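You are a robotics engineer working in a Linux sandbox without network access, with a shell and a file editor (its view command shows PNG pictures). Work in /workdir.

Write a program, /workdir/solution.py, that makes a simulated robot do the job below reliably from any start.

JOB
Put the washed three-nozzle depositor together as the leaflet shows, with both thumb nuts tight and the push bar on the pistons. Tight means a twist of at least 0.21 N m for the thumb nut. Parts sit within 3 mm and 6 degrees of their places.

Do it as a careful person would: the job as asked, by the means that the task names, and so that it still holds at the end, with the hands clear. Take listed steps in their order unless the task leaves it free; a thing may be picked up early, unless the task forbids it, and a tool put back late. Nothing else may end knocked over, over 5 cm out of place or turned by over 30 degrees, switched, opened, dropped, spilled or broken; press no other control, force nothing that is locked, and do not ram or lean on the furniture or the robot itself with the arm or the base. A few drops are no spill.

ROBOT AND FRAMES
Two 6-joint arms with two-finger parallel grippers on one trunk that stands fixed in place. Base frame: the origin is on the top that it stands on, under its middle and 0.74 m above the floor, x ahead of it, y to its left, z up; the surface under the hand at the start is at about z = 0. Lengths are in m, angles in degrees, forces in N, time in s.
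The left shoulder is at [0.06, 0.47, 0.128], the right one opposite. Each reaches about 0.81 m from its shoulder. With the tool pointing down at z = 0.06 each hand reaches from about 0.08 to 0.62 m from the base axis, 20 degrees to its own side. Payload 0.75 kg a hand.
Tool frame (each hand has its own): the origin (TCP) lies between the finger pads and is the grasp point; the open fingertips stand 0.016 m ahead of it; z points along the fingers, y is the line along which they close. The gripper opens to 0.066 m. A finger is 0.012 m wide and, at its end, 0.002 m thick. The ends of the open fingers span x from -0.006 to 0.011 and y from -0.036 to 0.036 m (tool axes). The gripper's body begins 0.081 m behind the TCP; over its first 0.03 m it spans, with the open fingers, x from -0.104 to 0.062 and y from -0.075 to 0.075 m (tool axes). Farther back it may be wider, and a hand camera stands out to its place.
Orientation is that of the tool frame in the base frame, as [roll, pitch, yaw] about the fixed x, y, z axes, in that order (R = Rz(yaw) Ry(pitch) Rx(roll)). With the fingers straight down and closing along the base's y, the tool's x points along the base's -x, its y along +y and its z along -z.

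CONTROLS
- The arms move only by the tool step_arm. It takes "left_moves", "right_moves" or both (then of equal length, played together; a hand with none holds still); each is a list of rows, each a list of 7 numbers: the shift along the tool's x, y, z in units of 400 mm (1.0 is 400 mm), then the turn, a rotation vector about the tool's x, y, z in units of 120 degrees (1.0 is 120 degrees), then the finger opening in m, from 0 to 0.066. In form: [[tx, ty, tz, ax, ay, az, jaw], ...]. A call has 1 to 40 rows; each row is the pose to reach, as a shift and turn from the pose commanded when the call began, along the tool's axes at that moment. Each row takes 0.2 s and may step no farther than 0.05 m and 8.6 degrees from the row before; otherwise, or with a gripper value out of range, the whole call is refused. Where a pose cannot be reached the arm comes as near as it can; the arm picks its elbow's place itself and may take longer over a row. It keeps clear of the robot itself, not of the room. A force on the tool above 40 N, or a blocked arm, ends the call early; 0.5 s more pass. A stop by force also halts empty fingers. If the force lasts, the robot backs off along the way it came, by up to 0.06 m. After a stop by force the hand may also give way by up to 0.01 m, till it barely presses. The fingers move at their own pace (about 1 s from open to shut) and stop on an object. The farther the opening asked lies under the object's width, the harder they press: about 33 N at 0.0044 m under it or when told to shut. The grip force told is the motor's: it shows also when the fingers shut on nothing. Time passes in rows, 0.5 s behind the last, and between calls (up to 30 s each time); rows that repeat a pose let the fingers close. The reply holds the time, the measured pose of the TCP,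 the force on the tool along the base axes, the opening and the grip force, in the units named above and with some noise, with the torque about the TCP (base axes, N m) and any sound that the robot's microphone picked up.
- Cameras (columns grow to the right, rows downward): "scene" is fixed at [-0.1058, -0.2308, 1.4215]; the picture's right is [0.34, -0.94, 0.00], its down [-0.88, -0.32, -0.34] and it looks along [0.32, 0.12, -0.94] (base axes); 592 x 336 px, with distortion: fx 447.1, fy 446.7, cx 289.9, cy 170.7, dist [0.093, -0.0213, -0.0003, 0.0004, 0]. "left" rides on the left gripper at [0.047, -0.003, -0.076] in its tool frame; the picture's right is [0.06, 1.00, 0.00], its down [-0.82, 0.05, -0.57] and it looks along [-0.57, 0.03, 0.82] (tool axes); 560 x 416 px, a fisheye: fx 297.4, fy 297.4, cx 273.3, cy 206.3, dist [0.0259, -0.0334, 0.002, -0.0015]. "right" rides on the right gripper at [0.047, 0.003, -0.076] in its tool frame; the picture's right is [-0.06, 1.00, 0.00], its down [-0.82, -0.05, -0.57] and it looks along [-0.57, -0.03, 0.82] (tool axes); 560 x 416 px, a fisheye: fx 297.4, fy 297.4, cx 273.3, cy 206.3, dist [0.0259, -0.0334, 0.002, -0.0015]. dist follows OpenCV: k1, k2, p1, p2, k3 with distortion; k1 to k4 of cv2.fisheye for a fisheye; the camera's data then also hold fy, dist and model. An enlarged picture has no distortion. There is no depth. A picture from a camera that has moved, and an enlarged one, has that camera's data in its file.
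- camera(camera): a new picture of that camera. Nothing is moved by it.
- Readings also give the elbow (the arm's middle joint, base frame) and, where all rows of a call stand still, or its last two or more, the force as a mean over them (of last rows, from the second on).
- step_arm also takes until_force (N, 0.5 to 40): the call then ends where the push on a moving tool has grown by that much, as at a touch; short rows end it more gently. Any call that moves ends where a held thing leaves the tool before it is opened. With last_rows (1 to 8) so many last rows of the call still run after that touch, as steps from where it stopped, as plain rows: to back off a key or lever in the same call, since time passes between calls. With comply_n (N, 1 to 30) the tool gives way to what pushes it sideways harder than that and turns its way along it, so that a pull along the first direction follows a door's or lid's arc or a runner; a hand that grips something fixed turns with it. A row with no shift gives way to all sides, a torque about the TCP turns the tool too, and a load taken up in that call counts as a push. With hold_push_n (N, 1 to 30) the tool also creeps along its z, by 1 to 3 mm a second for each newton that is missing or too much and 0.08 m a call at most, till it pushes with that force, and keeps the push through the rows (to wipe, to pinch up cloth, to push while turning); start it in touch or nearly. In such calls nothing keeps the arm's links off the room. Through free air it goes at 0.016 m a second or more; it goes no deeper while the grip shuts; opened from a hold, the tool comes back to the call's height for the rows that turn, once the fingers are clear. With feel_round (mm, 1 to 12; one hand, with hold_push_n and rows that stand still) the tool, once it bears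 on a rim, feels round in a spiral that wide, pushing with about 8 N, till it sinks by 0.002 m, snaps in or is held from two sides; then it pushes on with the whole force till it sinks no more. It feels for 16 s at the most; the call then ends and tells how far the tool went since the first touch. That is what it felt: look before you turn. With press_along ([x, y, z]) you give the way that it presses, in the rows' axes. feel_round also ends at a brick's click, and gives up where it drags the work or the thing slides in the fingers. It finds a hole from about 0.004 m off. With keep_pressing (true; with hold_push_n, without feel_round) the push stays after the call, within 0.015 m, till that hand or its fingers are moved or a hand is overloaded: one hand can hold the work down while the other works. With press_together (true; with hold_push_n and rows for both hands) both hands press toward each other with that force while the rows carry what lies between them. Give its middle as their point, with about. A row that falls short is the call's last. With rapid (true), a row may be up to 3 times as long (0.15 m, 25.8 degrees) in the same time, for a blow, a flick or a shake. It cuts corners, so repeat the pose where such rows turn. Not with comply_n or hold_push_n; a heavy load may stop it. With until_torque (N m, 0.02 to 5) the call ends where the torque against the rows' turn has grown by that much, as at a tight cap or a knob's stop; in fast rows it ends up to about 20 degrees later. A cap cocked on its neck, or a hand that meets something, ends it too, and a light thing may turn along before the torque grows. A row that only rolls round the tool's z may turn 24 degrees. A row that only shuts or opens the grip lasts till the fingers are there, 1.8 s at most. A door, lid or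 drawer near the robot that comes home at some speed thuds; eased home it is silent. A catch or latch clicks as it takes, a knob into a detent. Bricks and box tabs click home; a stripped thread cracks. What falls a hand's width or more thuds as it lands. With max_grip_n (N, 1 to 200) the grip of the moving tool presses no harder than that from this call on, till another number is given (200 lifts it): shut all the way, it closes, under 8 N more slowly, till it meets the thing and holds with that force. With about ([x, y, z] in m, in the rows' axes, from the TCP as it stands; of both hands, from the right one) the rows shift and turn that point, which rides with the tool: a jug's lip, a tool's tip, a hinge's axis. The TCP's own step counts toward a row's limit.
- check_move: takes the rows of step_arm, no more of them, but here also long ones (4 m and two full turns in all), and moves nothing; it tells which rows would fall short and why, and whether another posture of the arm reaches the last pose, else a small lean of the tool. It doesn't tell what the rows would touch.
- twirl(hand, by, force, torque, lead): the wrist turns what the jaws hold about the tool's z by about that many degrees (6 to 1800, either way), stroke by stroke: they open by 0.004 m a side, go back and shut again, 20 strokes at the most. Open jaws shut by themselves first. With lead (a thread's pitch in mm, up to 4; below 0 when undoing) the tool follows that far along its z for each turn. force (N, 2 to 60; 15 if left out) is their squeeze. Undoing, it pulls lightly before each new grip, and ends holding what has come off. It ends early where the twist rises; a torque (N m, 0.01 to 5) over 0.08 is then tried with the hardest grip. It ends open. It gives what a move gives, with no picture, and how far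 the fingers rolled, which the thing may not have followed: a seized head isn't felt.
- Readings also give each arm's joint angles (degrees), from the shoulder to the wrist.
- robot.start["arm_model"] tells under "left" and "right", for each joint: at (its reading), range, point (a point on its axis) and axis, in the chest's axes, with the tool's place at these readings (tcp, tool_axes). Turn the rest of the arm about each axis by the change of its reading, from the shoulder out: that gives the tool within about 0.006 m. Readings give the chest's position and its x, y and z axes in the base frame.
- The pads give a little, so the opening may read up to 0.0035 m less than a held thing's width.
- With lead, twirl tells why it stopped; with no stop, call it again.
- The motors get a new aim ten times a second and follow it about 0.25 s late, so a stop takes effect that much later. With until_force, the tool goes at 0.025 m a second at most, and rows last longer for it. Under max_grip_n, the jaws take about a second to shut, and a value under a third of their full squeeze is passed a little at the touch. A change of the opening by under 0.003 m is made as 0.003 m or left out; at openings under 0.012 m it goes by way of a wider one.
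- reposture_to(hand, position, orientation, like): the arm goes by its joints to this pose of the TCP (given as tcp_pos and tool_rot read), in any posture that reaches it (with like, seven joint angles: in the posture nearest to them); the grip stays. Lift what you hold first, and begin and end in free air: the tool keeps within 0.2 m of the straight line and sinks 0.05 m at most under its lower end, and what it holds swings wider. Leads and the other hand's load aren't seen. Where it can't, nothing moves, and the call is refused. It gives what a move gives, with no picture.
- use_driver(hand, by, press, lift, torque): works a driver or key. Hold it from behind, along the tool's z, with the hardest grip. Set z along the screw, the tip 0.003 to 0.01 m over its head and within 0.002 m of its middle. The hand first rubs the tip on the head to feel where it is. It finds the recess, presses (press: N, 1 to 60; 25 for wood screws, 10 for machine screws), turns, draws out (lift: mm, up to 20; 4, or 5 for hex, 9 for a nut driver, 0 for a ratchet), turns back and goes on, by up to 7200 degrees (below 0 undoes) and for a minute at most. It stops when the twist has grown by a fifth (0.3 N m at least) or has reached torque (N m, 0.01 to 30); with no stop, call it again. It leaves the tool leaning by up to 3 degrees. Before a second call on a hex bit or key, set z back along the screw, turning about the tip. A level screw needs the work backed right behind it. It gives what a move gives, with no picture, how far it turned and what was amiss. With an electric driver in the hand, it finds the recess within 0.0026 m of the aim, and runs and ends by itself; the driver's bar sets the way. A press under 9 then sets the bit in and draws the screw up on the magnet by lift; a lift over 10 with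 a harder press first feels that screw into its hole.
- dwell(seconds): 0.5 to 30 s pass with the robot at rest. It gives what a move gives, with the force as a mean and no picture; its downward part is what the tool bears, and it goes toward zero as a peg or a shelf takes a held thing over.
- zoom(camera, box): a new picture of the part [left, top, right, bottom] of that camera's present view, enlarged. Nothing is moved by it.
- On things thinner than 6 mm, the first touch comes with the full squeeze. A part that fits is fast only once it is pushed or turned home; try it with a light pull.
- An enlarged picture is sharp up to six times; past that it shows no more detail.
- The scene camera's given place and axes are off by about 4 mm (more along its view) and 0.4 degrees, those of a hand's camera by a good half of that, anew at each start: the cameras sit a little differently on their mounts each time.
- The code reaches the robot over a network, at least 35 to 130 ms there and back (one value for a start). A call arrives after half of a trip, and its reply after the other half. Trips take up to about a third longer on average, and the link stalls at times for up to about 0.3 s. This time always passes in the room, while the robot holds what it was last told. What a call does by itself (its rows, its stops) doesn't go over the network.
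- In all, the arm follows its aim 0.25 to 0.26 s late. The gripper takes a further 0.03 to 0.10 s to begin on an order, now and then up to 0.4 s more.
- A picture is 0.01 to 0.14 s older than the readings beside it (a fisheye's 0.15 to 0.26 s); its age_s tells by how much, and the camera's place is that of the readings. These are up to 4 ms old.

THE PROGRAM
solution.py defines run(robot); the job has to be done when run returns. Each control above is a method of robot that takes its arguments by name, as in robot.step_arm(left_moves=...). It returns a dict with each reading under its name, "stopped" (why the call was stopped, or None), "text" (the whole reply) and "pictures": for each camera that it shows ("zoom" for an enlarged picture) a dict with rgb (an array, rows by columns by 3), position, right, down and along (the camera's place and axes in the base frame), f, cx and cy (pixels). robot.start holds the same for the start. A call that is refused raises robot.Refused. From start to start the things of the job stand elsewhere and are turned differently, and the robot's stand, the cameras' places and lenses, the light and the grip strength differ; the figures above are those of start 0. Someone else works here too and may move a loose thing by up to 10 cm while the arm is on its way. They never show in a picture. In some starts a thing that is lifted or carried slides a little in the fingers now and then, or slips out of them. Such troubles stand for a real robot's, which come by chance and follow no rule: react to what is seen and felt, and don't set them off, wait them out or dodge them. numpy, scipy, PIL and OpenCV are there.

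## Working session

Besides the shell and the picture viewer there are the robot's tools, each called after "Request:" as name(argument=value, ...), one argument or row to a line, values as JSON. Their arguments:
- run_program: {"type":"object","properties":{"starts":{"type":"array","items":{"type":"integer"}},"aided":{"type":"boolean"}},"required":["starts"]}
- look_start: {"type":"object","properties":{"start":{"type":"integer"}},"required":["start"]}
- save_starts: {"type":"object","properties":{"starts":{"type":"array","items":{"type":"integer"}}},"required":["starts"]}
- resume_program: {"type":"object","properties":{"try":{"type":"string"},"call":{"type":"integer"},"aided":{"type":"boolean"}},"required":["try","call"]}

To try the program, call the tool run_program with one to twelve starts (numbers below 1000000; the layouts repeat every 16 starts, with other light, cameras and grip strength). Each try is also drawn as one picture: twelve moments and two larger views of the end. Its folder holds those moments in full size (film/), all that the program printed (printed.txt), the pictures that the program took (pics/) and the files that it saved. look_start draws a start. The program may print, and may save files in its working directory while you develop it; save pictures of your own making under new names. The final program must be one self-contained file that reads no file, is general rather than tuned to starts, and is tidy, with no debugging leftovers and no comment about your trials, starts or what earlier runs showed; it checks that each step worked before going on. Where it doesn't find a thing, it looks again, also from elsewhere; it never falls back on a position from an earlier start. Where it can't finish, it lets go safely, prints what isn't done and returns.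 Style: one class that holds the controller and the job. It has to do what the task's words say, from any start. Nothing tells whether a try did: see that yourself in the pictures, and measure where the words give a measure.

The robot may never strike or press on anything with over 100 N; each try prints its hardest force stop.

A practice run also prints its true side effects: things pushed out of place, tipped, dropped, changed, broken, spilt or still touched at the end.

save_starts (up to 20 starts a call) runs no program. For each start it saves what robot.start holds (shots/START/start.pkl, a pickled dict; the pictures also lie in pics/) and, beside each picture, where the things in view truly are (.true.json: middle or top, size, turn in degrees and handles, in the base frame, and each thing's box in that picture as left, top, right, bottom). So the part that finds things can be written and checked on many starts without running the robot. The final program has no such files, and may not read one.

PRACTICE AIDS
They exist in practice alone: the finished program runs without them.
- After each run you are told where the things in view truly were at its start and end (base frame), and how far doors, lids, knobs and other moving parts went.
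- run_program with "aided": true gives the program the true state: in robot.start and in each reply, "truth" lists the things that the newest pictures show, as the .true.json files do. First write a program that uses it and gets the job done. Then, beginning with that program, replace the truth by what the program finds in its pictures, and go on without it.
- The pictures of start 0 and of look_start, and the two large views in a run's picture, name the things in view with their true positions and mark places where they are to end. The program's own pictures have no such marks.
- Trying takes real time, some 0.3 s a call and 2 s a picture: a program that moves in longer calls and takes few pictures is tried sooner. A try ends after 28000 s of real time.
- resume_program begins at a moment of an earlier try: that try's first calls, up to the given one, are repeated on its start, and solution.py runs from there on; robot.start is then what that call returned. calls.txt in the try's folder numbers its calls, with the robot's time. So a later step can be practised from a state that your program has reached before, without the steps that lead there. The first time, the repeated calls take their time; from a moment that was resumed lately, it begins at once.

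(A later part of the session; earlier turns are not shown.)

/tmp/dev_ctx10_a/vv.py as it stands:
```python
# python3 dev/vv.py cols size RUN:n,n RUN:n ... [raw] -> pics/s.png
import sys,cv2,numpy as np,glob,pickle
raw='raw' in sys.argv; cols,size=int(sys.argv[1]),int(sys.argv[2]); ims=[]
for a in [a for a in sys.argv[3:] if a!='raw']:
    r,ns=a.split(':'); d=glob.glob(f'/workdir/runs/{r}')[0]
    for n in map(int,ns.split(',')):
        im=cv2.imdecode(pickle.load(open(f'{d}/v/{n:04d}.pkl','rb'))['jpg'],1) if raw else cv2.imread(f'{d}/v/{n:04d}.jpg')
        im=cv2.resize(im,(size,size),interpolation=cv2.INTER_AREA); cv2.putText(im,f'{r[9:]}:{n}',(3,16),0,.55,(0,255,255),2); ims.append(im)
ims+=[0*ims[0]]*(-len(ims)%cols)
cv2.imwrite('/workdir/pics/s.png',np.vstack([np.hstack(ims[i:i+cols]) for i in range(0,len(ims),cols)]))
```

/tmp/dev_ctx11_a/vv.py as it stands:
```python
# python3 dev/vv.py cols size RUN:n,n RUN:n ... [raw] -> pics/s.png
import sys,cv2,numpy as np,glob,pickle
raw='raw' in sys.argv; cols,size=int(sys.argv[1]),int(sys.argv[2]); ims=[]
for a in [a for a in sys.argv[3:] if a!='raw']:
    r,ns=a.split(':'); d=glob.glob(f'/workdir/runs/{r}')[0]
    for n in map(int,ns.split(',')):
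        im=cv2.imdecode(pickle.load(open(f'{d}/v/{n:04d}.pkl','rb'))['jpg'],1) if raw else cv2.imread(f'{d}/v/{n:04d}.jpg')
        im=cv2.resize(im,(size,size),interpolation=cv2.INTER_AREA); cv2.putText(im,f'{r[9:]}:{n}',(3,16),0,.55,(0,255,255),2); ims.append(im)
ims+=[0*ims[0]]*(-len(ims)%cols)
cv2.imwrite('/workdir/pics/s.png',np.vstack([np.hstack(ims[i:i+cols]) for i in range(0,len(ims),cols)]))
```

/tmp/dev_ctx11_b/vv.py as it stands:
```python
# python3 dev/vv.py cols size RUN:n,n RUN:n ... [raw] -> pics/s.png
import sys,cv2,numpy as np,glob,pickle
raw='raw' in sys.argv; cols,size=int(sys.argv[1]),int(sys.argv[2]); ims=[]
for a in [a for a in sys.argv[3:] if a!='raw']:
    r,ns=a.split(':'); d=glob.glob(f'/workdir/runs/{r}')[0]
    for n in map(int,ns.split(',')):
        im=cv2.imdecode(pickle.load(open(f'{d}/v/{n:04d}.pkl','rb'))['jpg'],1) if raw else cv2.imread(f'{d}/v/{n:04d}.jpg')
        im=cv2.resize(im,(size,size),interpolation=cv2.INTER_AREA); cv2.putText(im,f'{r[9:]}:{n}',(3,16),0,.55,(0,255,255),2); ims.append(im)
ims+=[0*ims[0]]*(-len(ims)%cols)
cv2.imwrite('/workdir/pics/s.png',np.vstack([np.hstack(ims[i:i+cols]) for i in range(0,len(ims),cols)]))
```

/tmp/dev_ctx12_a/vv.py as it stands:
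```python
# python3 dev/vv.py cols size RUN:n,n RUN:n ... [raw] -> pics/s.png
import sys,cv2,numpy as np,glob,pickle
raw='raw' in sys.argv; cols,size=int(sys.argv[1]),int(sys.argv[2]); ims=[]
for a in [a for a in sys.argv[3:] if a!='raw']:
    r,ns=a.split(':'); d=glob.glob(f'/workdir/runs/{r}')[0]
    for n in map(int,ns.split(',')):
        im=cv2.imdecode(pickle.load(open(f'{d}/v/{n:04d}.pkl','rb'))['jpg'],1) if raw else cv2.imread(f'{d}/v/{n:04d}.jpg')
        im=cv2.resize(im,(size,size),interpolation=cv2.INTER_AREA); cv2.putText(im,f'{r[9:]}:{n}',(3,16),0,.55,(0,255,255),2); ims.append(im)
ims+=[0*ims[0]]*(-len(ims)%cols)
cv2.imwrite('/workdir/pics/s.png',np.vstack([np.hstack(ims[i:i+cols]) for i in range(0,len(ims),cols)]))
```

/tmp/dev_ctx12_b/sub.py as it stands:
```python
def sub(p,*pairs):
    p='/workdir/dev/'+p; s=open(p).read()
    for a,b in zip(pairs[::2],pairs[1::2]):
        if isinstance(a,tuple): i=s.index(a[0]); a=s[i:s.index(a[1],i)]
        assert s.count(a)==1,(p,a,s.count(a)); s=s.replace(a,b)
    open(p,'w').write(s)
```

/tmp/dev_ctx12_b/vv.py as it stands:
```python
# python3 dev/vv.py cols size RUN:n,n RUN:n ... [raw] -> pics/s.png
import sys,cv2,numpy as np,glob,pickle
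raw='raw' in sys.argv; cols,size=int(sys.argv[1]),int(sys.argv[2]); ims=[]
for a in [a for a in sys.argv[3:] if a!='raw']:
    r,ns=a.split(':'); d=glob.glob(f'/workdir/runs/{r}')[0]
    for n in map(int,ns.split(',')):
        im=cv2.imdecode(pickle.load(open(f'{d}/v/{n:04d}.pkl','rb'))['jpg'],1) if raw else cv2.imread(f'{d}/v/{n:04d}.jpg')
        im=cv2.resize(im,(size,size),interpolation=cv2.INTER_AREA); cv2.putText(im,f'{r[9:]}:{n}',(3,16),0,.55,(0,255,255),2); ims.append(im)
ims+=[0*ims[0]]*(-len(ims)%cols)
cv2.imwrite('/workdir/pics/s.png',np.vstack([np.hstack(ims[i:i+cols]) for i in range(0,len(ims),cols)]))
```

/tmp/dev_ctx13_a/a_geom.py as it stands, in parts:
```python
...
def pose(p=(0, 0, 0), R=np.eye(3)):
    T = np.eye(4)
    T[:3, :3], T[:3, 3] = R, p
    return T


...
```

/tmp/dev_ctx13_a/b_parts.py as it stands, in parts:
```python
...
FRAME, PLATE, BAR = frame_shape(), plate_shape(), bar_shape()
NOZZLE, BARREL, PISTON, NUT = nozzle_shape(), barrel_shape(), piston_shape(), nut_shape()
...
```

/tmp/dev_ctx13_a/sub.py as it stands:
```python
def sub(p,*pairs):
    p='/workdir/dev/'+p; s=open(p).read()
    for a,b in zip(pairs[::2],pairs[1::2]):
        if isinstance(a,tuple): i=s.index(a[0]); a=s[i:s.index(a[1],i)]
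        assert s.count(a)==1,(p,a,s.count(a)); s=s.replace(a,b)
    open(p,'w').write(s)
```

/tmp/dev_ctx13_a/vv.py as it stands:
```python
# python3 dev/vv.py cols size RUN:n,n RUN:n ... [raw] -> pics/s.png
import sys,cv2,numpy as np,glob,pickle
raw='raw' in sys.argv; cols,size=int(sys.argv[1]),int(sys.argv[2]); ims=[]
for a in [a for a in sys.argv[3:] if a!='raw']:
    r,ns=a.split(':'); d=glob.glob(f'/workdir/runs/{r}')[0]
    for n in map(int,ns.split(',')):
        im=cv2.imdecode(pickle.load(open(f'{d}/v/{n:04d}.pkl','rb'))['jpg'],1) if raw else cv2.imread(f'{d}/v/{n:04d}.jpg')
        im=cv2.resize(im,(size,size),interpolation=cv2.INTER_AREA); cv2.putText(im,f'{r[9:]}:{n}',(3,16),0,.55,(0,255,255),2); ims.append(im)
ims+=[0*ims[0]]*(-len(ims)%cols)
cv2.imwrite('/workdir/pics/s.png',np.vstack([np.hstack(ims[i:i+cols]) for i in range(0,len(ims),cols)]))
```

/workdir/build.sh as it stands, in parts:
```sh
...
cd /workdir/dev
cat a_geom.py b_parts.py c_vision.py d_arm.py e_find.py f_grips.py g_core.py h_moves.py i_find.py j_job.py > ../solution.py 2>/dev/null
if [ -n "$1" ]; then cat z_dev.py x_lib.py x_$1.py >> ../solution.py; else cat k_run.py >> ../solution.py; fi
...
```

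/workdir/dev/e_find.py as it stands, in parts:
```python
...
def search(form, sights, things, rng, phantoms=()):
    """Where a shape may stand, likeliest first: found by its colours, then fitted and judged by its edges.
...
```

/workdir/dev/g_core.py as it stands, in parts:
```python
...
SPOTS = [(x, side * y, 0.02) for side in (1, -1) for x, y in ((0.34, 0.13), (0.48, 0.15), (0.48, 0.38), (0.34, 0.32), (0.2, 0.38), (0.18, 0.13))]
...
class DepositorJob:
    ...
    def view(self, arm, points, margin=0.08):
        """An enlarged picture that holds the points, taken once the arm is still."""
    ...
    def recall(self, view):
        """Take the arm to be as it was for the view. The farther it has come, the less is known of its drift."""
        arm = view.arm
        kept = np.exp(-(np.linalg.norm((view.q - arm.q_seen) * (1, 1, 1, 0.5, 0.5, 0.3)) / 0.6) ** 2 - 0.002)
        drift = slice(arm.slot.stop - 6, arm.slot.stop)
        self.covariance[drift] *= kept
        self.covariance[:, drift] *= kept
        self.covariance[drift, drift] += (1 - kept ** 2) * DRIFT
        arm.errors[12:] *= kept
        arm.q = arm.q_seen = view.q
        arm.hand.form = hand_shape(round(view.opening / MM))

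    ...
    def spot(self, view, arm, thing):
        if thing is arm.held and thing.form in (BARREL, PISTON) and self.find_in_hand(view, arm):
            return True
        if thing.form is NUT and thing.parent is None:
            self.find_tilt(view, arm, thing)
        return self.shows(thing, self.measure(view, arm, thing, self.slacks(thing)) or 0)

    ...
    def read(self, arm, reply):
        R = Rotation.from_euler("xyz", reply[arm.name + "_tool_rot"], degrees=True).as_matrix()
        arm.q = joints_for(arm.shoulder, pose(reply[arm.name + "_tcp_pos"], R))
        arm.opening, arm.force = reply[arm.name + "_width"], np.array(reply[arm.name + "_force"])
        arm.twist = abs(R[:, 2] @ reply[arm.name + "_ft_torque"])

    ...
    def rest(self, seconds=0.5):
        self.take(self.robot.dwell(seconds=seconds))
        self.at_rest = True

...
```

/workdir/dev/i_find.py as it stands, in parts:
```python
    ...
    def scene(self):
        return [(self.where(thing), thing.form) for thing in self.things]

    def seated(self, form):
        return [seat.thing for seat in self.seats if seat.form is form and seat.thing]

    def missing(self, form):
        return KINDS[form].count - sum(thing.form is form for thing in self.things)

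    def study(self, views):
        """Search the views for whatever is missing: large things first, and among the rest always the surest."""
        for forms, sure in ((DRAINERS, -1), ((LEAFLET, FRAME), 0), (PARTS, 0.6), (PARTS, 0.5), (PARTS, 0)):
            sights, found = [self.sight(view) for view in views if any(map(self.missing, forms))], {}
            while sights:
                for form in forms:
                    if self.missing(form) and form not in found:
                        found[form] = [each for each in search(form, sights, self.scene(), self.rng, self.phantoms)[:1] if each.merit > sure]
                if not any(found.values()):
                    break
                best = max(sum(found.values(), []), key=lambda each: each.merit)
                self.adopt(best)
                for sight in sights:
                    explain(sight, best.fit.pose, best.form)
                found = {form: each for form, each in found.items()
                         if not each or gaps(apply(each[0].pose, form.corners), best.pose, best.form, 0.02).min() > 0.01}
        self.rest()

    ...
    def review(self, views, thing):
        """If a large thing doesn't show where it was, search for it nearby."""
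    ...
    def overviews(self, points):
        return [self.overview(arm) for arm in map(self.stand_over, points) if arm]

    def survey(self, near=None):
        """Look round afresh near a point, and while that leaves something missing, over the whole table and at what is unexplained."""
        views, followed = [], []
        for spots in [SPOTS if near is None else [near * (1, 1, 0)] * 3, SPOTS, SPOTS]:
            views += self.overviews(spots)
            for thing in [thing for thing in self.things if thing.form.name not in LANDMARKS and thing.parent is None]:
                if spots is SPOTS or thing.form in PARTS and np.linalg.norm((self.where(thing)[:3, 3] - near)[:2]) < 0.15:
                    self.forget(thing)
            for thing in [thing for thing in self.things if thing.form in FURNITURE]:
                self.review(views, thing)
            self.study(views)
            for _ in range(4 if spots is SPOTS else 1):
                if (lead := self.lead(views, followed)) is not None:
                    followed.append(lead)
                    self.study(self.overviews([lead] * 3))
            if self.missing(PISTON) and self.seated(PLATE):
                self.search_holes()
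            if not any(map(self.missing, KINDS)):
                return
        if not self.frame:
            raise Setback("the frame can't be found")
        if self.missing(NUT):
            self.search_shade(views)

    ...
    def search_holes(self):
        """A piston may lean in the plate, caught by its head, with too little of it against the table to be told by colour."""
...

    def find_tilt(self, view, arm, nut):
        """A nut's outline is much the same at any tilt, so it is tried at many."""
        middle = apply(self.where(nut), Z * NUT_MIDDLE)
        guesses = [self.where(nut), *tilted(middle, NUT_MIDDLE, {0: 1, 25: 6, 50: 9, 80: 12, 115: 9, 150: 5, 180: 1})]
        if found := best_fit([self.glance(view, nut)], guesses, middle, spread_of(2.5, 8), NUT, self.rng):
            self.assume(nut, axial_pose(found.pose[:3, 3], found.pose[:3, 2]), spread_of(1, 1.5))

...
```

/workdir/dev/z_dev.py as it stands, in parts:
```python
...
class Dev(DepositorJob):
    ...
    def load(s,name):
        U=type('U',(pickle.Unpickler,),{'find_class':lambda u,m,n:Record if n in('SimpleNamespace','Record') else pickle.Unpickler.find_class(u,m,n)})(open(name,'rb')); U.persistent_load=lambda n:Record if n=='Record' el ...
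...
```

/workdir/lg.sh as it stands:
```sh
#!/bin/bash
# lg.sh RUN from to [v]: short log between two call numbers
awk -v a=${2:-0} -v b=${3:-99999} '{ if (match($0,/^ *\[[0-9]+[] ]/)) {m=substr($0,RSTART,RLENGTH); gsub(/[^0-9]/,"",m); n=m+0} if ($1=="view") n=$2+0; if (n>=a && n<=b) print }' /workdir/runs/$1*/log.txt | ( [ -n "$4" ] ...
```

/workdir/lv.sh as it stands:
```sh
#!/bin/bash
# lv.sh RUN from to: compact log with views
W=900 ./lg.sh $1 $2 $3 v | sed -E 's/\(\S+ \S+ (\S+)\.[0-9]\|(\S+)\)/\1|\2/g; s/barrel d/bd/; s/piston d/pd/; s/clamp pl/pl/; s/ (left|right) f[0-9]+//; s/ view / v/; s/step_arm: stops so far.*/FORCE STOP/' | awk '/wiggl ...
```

```bash
cd /workdir; W=210 ./lv.sh 052_start77 0 420 | grep -v '^ v[0-9]* $' | head -80
```

```text
[0 t0] SETBACK Setback('resumed')
[0 t0] saved sb0.pkl
[1 t1068] SURVEY [375.37 112.94 76.2 ]
[2 t1074] LACK 0.00 9 None
 found piston [ 523 -226 12] tilt 95 sup 0.31 fill 0.48 | off 64 tilt 45
 v12 bd:0.77(1.5,0.3) pd:0.75(2.6,0.1) leaflet:0.92(6.2,0.5) frame:0.66(1.6,0.1) barrel d:0.76(0.9,0.2) piston d:0.73(1.7,0.2) frame:0.66(0.5,0.0) hand:0.98(0.0,0.0) barrel d:0.77(0.8,0.2) piston d:0.75(1.5,0.2
[13 t1097] surveyed; missing []
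[13 t1097] PICK piston right tilt -60 z 96 cost 1.51 from [ 462.18 -182.62 9.15] 46 to [375.82 112.45 76.22] 
 v17 pd:0.86(0.4,0.0) piston:0.46(0.7,0.7)
[24 t1113] picked True 0.0126
 v28 bd:0.75(3.4,0.4) pl:0.55(0.5,0.1)
 v31 bd:0.79(0.3,0.0) pl:0.53(0.4,0.1) Hpiston:0.75(1.9,1.2)
 v37 bd:0.80(0.5,0.1) pl:0.56(0.3,0.1) Hpiston:0.74(1.8,1.1)
83|1 83|16 [40 t1132] lowered 83.4 elbow 64
w0.7 w0.5 w0.4  v46 bd:0.78(0.3,0.0) pl:0.55(0.1,0.1) Hpiston:0.74(3.6,1.6)
 v52 bd:0.82(0.1,0.0) frame:0.47(0.1,0.0) pl:0.58(0.2,0.1) Hpiston:0.75(1.1,0.7)
83|8 83|17 [55 t1154] lowered 83.2 elbow 61
w0.3 w0.3 w0.6  v61 bd:0.80(0.1,0.0) frame:0.39(0.6,0.2) pl:0.61(0.3,0.1) Hpiston:0.75(6.7,3.9)
 v67 bd:0.83(0.1,0.0) frame:0.49(0.2,0.0) pl:0.63(0.1,0.0) Hpiston:0.73(0.6,0.1)
83|-1 83|14 [70 t1176] lowered 83.5 elbow 55
w0.3 w0.7 w0.3  v76 bd:0.81(0.0,0.0) frame:0.51(2.8,0.0) pl:0.62(2.6,0.2) Hpiston:0.74(2.2,1.4)
 v81 bd:0.82(0.1,0.0) frame:0.44(0.1,0.0) pl:0.65(0.3,0.1) Hpiston:0.71(3.3,1.7)
83|4 82|18 [87 t1199] lowered 82.8 elbow 52
w0.5 w0.5 w0.7  v93 bd:0.82(0.1,0.0) frame:0.49(2.0,0.2) pl:0.62(1.5,0.1) Hpiston:0.71(5.7,3.0)
 v99 bd:0.82(0.4,0.0) frame:0.50(0.8,0.2) pl:0.64(0.7,0.1) Hpiston:0.70(3.2,1.7)
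82|3 82|4 82|16 [105 t1224] lowered 82.6 elbow 43
w0.7 w0.8 w0.8 [109 t1236] SETBACK Setback("the piston won't go into its place")
[109 t1236] saved sb109.pkl
[113 t1244] SURVEY [374.86 112.01 76.23]
[118 t1262] LACK 0.00 9 None
[121 t1269] LACK 0.00 9 None
 v123 bd:0.77(0.3,0.1) pd:0.89(1.0,0.1) leaflet:0.99(1.6,0.1) frame:0.56(0.5,0.1)
[124 t1272] surveyed; missing []
20|4 15|4 11|3 7|3 3|4 -0|3 -3|4 [133 t1302] lowered -3.5 elbow 76
[136 t1306] SURVEY [174.95 -50.64 -3.49]
[140 t1317] LACK 0.05 16 None
 found piston [401 -21 11] tilt 95 sup 0.58 fill 0.52 | off 2 tilt 95
 v146 bd:0.93(1.4,0.1) pd:0.79(1.6,0.1) frame:0.63(1.1,0.1) barrel d:0.87(0.3,0.0) piston d:0.79(0.2,0.0) frame:0.65(0.1,0.0) hand:0.95(0.0,0.0) barrel d:0.86(0.2,0.0) piston d:0.79(0.1,0.0) frame:0.64(0.1,0.0)
[147 t1332] surveyed; missing []
[147 t1332] PICK piston right tilt 60 z 96 cost 2.23 from [ 453.16 -131.02 10.01] 52 to [376.49 112.43 76.24] 
 v151 pd:0.76(4.0,0.3) piston:0.71(3.4,1.8)
[156 t1349] picked True 0.0126
 v160 bd:0.31(0.0,0.0) frame:0.48(2.1,0.4) pl:0.74(2.5,0.9)
 v163 bd:0.78(1.3,0.2) frame:0.75(1.1,0.2) pl:0.68(0.5,0.1) Hpiston:0.60(0.4,0.2)
 v166 bd:0.77(0.4,0.1) frame:0.89(0.6,0.3) pl:0.67(0.4,0.1) Hpiston:0.55(0.7,0.3)
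77|0 73|0 72|5 70|7 65|6 62|7 62|8 59|6 57|5 55|7 52|8 45|9 36|9 27|8 17|8 11|5 7|8 4|7 2|7 -0|9 -0|11 [187 t1380] lowered -0.8 elbow 79
[192 t1386] SEAT True piston est [376.5 113.22 142.24] tilt 0.5 yaw 19.7 T[0.375, 0.114, 0.142] tilt 1 yaw 111.0
[192 t1386] PICK piston right tilt 75 z 36 cost 5.90 from [431.03 -79.38 17.72] 95 to [109.3 -50. 17.99] TABLE 180
 v192 bd:0.74(1.4,0.1) frame:0.61(1.1,0.1) pl:0.70(0.9,0.2) piston:0.81(0.2,0.6)
 v196 pd:0.75(0.2,0.0) frame:0.61(0.9,0.1) piston:0.63(1.8,0.6)
[201 t1419] picked True 0.0126
[206 t1432] SETBACK Setback("the piston isn't held as it was taken")
 v206 Hpiston:0.55(12.9,30.1)
[206 t1432] saved sb206.pkl
[208 t1437] SURVEY [109.3 -50. 17.99]
[216 t1460] LACK 0.53 16 None
 v218 bd:0.76(1.5,0.2) pd:0.51(3.4,0.3) leaflet:0.94(3.5,0.2) frame:0.55(2.7,0.2)
[219 t1462] surveyed; missing []
[220 t1480] LACK 0.59 16 None
-0|5 -1|5 -2|5 -1|5 -0|6 -0|7 0|6 0|9 [229 t1492] lowered -3.1 elbow 142
[232 t1496] SURVEY [196.37 -78.77 14.92]
 found piston [229 -51 11] tilt 95 sup 0.49 fill 0.67 | off 4 tilt 95
 v241 bd:0.69(2.8,0.2) pd:0.86(1.8,0.2) frame:0.63(1.5,0.2) barrel d:0.67(1.9,0.1) piston d:0.86(1.1,0.1) frame:0.64(0.3,0.1) hand:0.84(0.0,0.0)
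[242 t1512] surveyed; missing []
[242 t1512] PICK piston right tilt 60 z 96 cost 1.42 from [163.81 -53.1 16.93] 95 to [323.48 92.99 76.1 ] 
 v245 frame:0.50(1.8,0.1) piston:0.61(2.7,2.5)
[249 t1526] picked True 0.0126
 v254 bd:0.66(1.0,0.2) frame:0.93(1.0,0.3) pl:0.66(1.3,0.1)
 v257 bd:0.80(0.4,0.0) frame:0.95(0.0,0.1) pl:0.56(0.1,0.0) Hpiston:0.68(0.5,0.3)
 v262 bd:0.81(0.3,0.0) frame:0.96(0.2,0.0) pl:0.54(0.1,0.0) Hpiston:0.68(0.1,0.0)
73|4 68|4 66|3 65|2 63|7 60|8 60|6 59|8 57|11 52|11 46|11 37|11 28|10 21|10 13|9 10|10 7|10 3|9 0|10 0|11 [283 t1565] lowered 0.1 elbow 71
[288 t1571] SEAT True piston est [322.32 92.71 141.97] tilt 0.3 yaw 19.6 T[0.322, 0.094, 0.142] tilt 0 yaw 100.0
[288 t1571] PICK piston right tilt -60 z 36 cost 5.04 from [ 539.09 -290.13 17.9 ] 95 to [175. -50. 0.] TABLE 0
 v288 bd:0.82(0.3,0.1) frame:0.38(0.7,0.9) pl:0.78(0.5,0.4) piston:0.83(0.4,0.2)
[291 t1596] SETBACK Setback('the piston is no longer where it was')
 v291 piston:0.04(0.0,0.0)
[291 t1596] saved sb291.pkl
[292 t1598] SURVEY [ 539.09 -290.13 17.9 ]
 v301 pd:0.76(3.2,0.3) leaflet:0.93(5.7,0.5) piston d:0.76(1.8,0.2) hand:0.95(0.0,0.0) piston d:0.76(1.6,0.1) hand:0.95(0.0,0.0) piston d:0.76(1.3,0.1) hand:0.95(0.0,0.0)
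 v313 bd:0.72(1.1,0.1) pd:0.75(0.9,0.1) frame:0.62(0.6,0.3) hand:0.98(0.0,0.0)
```

```bash
cd /workdir; python3 dev/vv.py 4 440 052_start77:196,206,291,163; python3 - <<'EOF'
import pickle,numpy as np
np.set_printoptions(suppress=True,precision=3)
d=pickle.load(open('/workdir/runs/052_start77/v/0206.pkl','rb'))
print([(t['centre'],t['tilt']) for t in d['truth'] if 'depositor piston'==t['name']],[(T[:3,3]+T[:3,2]*.066,np.degrees(np.arccos(T[2,2]))) for T,n in d['items'] if n=='piston'],d['tool'])
EOF
```

```text
[([0.231, -0.047, 0.011], 95), ([0.375, 0.114, 0.142], 1), ([0.174, -0.051, 0.058], 66)] [(array([0.377, 0.113, 0.142]), np.float64(0.5223753691145825)), (array([ 0.523, -0.226,  0.012]), np.float64(95.49727893661587)), (array([ 0.174, -0.052,  0.056]), np.float64(64.67656322931214))] [[ 0.941  0.006 -0.338  0.147]
 [ 0.007 -1.     0.004 -0.052]
 [-0.338 -0.006 -0.941  0.05 ]
 [ 0.     0.     0.     1.   ]]
```

View /workdir/pics/s.png

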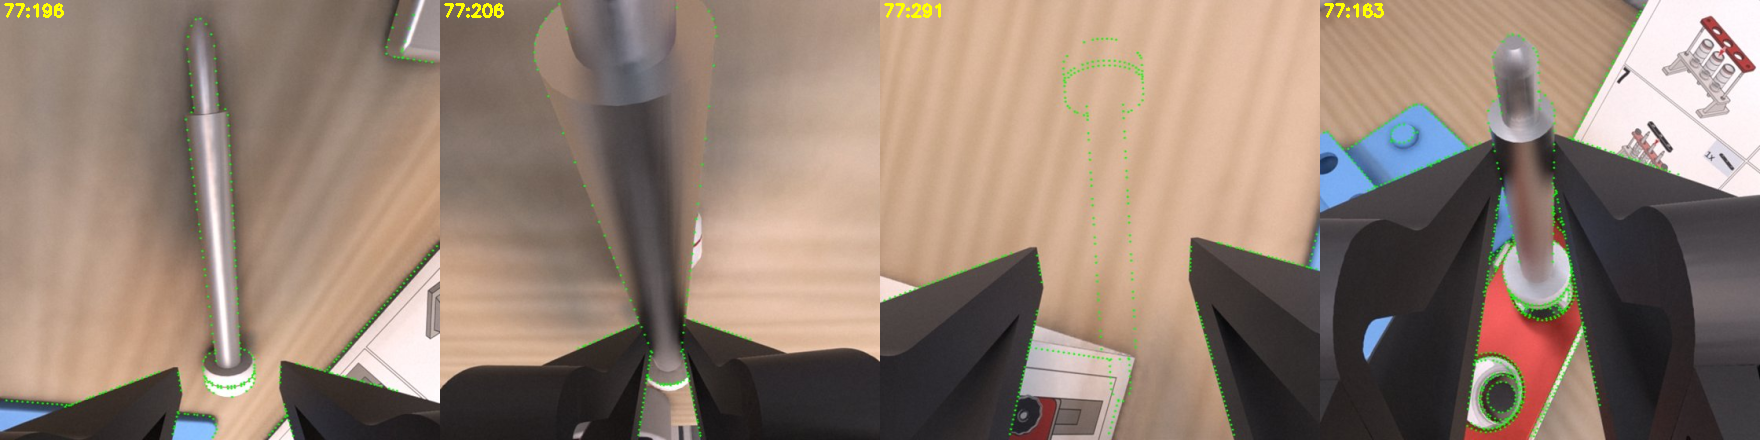

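```bash
cd /workdir; python3 - <<'EOF'
exec(open('/workdir/dev/sub.py').read())
sub('i_find.py',
'''    def study(self, views):
        """Search the views for whatever is missing: large things first, and among the rest always the surest."""
''','''    def study(self, views, near=None):
        """Search the views for whatever is missing: large things first, and among the rest always the surest.

        If all were taken near one point, a doubtful find far from it doesn't count.
        """
        def credible(find, sure):
            return find.merit > sure and (find.merit > 0.5 or near is None or np.linalg.norm((find.pose[:3, 3] - near)[:2]) < 0.2)

''',
'''search(form, sights, self.scene(), self.rng, self.phantoms)[:1] if each.merit > sure]''',
'''search(form, sights, self.scene(), self.rng, self.phantoms) if credible(each, sure)][:1]''',
'''            if self.missing(PISTON) and self.seated(PLATE):
                self.search_holes()
''','',
'''            self.study(views)
''','''            if self.missing(PISTON) and self.seated(PLATE):
                self.search_holes()
            self.study(views, None if spots is SPOTS else near)
''',
'self.study(self.overviews([lead] * 3))','self.study(self.overviews([lead] * 3), lead)')
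EOF
sed -n '/def survey/,/def lead/p' dev/i_find.py; ./build.sh r
```

```text
    def survey(self, near=None):
        """Look round afresh near a point, and while that leaves something missing, over the whole table and at what is unexplained."""
        views, followed = [], []
        for spots in [SPOTS if near is None else [near * (1, 1, 0)] * 3, SPOTS, SPOTS]:
            views += self.overviews(spots)
            for thing in [thing for thing in self.things if thing.form.name not in LANDMARKS and thing.parent is None]:
                if spots is SPOTS or thing.form in PARTS and np.linalg.norm((self.where(thing)[:3, 3] - near)[:2]) < 0.15:
                    self.forget(thing)
            for thing in [thing for thing in self.things if thing.form in FURNITURE]:
                self.review(views, thing)
            if self.missing(PISTON) and self.seated(PLATE):
                self.search_holes()
            self.study(views, None if spots is SPOTS else near)
            for _ in range(4 if spots is SPOTS else 1):
                if (lead := self.lead(views, followed)) is not None:
                    followed.append(lead)
                    self.study(self.overviews([lead] * 3), lead)
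            if not any(map(self.missing, KINDS)):
                return
        if not self.frame:
            raise Setback("the frame can't be found")
        if self.missing(NUT):
            self.search_shade(views)

    def lead(self, views, followed):
```

Request:
resume_program(
  try="051_start77",
  call=810,
  aided=true,
)

```text
start 77: the program ran to its end; ended at 1309 s after 172 calls; force stops 0; side effects: none; picture: runs/053_start77/film.png
truly, at the start (base frame, m): depositor frame middle [0.339, 0.049, 0.086], turned -172.0 degrees; depositor nozzle middle [0.328, 0.362, 0.04], turned -90.0 degrees; depositor barrel middle [0.445, 0.369, 0.048], turned -143.0 degrees; depositor piston middle [0.51, -0.181, 0.055], turned 164.0 degrees; depositor nozzle middle [0.328, 0.3, 0.04], turned -90.0 degrees; depositor barrel middle [0.235, 0.318, 0.048], turned 138.0 degrees; depositor piston middle [0.505, -0.128, 0.052], turned 83.0 degrees; depositor nozzle middle [0.328, 0.238, 0.04], turned -90.0 degrees; depositor barrel middle [0.325, 0.156, 0.02], turned -5.0 degrees; depositor piston middle [0.444, -0.294, 0.074], turned -172.0 degrees; clamp plate middle [0.268, -0.25, 0.024], turned -90.0 degrees; push bar middle [0.344, -0.25, 0.027], turned -90.0 degrees; thumb nut middle [0.256, 0.408, 0.012], turned 58.0 degrees; thumb nut middle [0.461, 0.263, 0.011], turned 169.0 degrees; piston drainer middle [0.34, -0.25, 0.01], turned -90.0 degrees; barrel drainer middle [0.34, 0.3, 0.024], turned -90.0 degrees
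truly, at the end (base frame, m): depositor frame middle [0.323, 0.094, 0.086], turned -160.0 degrees; depositor nozzle middle [0.376, 0.113, 0.054], turned -26.0 degrees; depositor barrel middle [0.27, 0.075, 0.102], turned -134.0 degrees; depositor piston middle [0.322, 0.095, 0.142], turned -81.0 degrees; depositor nozzle middle [0.323, 0.095, 0.054], turned -171.0 degrees; depositor barrel middle [0.322, 0.095, 0.102], turned -172.0 degrees; depositor piston middle [0.27, 0.076, 0.142], turned -174.0 degrees; depositor nozzle middle [0.271, 0.075, 0.054], turned -66.0 degrees; depositor barrel middle [0.376, 0.113, 0.102], turned 79.0 degrees; depositor piston middle [0.376, 0.113, 0.142], turned -16.0 degrees; clamp plate middle [0.324, 0.094, 0.146], turned 20.0 degrees; push bar middle [0.344, -0.25, 0.027], turned -90.0 degrees; thumb nut middle [0.419, 0.13, 0.158], turned -118.0 degrees; thumb nut middle [0.228, 0.059, 0.158], turned 66.0 degrees; barrel drainer middle [0.339, 0.299, 0.024], turned -89.0 degrees; piston drainer middle [0.34, -0.25, 0.01], turned -90.0 degrees
Setback: resumed.
done True
```

```bash
cd /workdir; W=190 ./lv.sh 053_start77 0 420 | grep -v '^ v[0-9]* $' | head -50
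```

```text
[0 t0] SETBACK Setback('resumed')
[0 t0] saved sb0.pkl
[1 t1068] SURVEY [375.37 112.94 76.2 ]
[2 t1074] LACK 0.00 9 None
 v12 bd:0.77(1.5,0.3) pd:0.75(2.3,0.1) leaflet:0.91(6.2,0.5) frame:0.67(1.5,0.2)
 v23 bd:0.83(0.6,0.1) pd:0.67(1.5,0.2) frame:0.61(0.7,0.1) hand:0.98(0.0,0.0)
[25 t1124] surveyed; missing []
[25 t1124] PICK piston left tilt -60 z 96 cost 1.57 from [376.04 120.08 142.61] 56 to [375.82 112.63 76.23] 
 v28 pd:0.75(1.1,0.1) frame:0.64(0.4,0.1) piston:0.73(0.2,0.7)
[35 t1137] picked True 0.0126
 v39 pl:0.62(1.4,0.2)
 v42 pl:0.57(0.2,0.0) Hpiston:0.78(4.4,2.1)
 v46 frame:0.69(0.5,0.1) pl:0.63(0.1,0.1) Hpiston:0.78(0.1,0.2)
74|3 72|3 68|3 64|4 63|5 62|3 60|4 57|4 54|8 49|8 41|9 32|9 21|9 16|9 9|8 6|8 2|7 -0|7 -0|10 [69 t1170] lowered -0.3 elbow 112
[74 t1174] SEAT True piston est [375.25 112.07 141.49] tilt 0.1 yaw 20.4 T[0.376, 0.113, 0.142] tilt 0 yaw -16.0
[74 t1174] PICK piston right tilt 60 z 104 cost 1.14 from [ 462.18 -182.62 9.15] 46 to [322.94 93.19 76.14] 
 v74 bd:0.82(0.7,0.1) frame:0.62(0.1,0.1) pl:0.69(0.2,0.1) piston:0.83(1.0,0.1)
 v78 pd:0.68(3.1,0.3) piston:0.55(2.5,2.4)
[82 t1192] picked True 0.0126
 v87 bd:0.57(1.7,0.2) frame:0.93(0.2,0.1) pl:0.67(0.3,0.1)
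 v90 bd:0.77(0.6,0.1) frame:0.93(0.2,0.0) pl:0.51(0.4,0.1) Hpiston:0.72(3.2,1.5)
 v93 bd:0.77(0.3,0.0) frame:0.94(0.2,0.1) pl:0.63(0.2,0.1) Hpiston:0.72(0.1,0.0)
79|-3 76|2 70|4 69|5 63|-4 64|5 64|5 63|9 [101 t1218] lowered 63.3 elbow 58
w1.4 59|11 57|7 54|8 48|10 43|10 32|9 24|11 17|9 11|10 8|10 5|10 0|11 0|11 [115 t1233] lowered 0.1 elbow 68
[120 t1238] SEAT True piston est [322.25 93.23 142.24] tilt 0.3 yaw 20.2 T[0.322, 0.095, 0.142] tilt 0 yaw -81.0
[120 t1238] PICK piston right tilt 60 z 96 cost 1.52 from [ 453.16 -131.02 10.01] 52 to [270.29 73.66 76.08] 
 v120 bd:0.80(0.9,0.1) frame:0.42(1.0,0.2) pl:0.77(1.4,0.2) piston:0.83(0.7,0.4)
 v123 pd:0.78(2.5,0.2) piston:0.69(2.7,1.8)
[129 t1256] picked True 0.0126
 v134 frame:0.59(1.2,0.2) pl:0.73(0.7,0.0)
 v137 bd:0.92(1.3,0.2) frame:0.62(0.3,0.0) pl:0.59(0.4,0.1) Hpiston:0.68(0.4,0.2)
 v140 bd:0.94(0.2,0.0) frame:0.65(0.2,0.0) pl:0.54(0.2,0.0) Hpiston:0.69(0.0,0.0)
72|3 68|3 64|0 63|5 62|8 61|3 58|8 56|9 49|7 42|8 33|8 24|8 17|8 9|8 6|7 3|8 0|7 -0|10 [161 t1294] lowered -0.2 elbow 71
[166 t1299] SEAT True piston est [270.31 74.03 141.5 ] tilt 0.7 yaw 20.3 T[0.27, 0.076, 0.142] tilt 0 yaw -174.0
 v166 bd:0.95(0.3,0.0) frame:0.56(2.0,0.2) pl:0.79(0.3,0.1) piston:0.83(0.6,0.7)
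[169 t1304] SEAT True piston est [270.29 74.08 141.68] tilt 0.6 yaw 20.3 T[0.27, 0.076, 0.142] tilt 0 yaw -174.0
 v169 bd:0.72(3.2,0.3) frame:0.62(1.3,0.2) pl:0.75(0.8,0.2) piston:0.82(0.4,0.6)
[170 t1304] SEAT True piston est [322.34 93.14 141.57] tilt 0.6 yaw 20.4 T[0.322, 0.095, 0.142] tilt 0 yaw -81.0
 v170 bd:0.86(0.4,0.1) frame:0.78(0.5,0.1) pl:0.74(0.5,0.1) piston:0.82(0.8,0.6)
[171 t1304] SEAT True piston est [375.02 112.3 142.05] tilt 0.3 yaw 20.3 T[0.376, 0.113, 0.142] tilt 0 yaw -16.0
 v171 bd:0.82(0.2,0.0) frame:0.72(0.5,0.0) pl:0.74(0.1,0.0) piston:0.88(0.2,0.3)
[171 t1304] saved step12.pkl
[172 t1309] saved step13.pkl
```

```bash
cd /workdir; python3 - <<'EOF'
exec(open('/workdir/dev/sub.py').read())
sub('i_find.py','''                self.review(views, thing)
''','''                self.review(views, thing)
            self.rest()
''')
sub('g_core.py','''"""Take the arm to be as it was for the view. The farther it has come, the less is known of its drift."""''',
'''"""Till the next reading, take the arm to be as for the view. The farther it has come, the less is known of its drift."""''')
EOF
./build.sh; cp -r dev /tmp/dev_ctx13_b; wc -l solution.py; head -22 solution.py; python3 - <<'EOF'
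import ast,re,collections
src=open('/workdir/solution.py').read(); t=ast.parse(src)
words=collections.Counter(re.findall(r'\w+',src))
names=[n.name for n in ast.walk(t) if isinstance(n,(ast.FunctionDef,ast.ClassDef))]+[x.id for n in t.body if isinstance(n,ast.Assign) for y in n.targets for x in ast.walk(y) if isinstance(x,ast.Name)]
print('unused',[n for n in names if words[n]<2],'classes',[n.name for n in ast.walk(t) if isinstance(n,ast.ClassDef)])
for f in ast.walk(t):
    if isinstance(f,ast.FunctionDef):
        loads={x.id for x in ast.walk(f) if isinstance(x,ast.Name) and isinstance(x.ctx,ast.Load)}
        st={x.id for x in ast.walk(f) if isinstance(x,ast.Name) and isinstance(x.ctx,ast.Store)}|{a.arg for a in f.args.args}
        if st-loads-{'_','self'}: print(f.name,st-loads-{'_','self'})
meth={n.name for n in ast.walk(t) if isinstance(n,ast.FunctionDef)}
print('unknown methods',{m for m in re.findall(r'self\.(\w+)\(',src) if m not in meth})
print(max(map(len,src.split('\n'))),re.findall(r'.*(?:truth|open\(|pickle|trial|debug|TODO|print\().*',src))
EOF
```

```text
2258 solution.py
"""Puts the three-nozzle depositor together, with two arms and their hand cameras.

The parts are found by fitting their shapes to pictures from several sides. The frame is slid within easy reach, and the parts
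go on in the leaflet's order: nozzles, barrels, clamp plate, thumb nuts (run down, then tightened in turn), pistons, push bar.
Each part is looked at before it is taken, over its seat and once it sits. After any setback the job looks round again.
"""

import collections
import functools
import itertools

import cv2
import numpy as np
from scipy.spatial import ConvexHull
from scipy.spatial.transform import Rotation

MM = 0.001
DEG = np.pi / 180
X, Y, Z = np.eye(3)


class Record:
unused [] classes ['Record', 'Setback', 'DepositorJob']
find_tilt {'arm'}
unknown methods set()
166 ['                print(f"Setback: {setback}.")', '        print("Not done: " + ", ".join(name for name, _ in steps) + "." if steps else "The depositor is put together.")']
```

```bash
cd /workdir; python3 - <<'EOF'
exec(open('/workdir/dev/sub.py').read())
sub('i_find.py','def find_tilt(self, view, arm, nut)','def find_tilt(self, view, nut)')
sub('g_core.py','self.find_tilt(view, arm, thing)','self.find_tilt(view, thing)')
EOF
grep -n "find_tilt" dev/*.py; ./build.sh; cp solution.py dev/final_054.txt; md5sum solution.py
```

```text
dev/g_core.py:228:            self.find_tilt(view, thing)
dev/i_find.py:164:    def find_tilt(self, view, nut):
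cdcbfd9931fed0e02c7815b131457d55  solution.py
```

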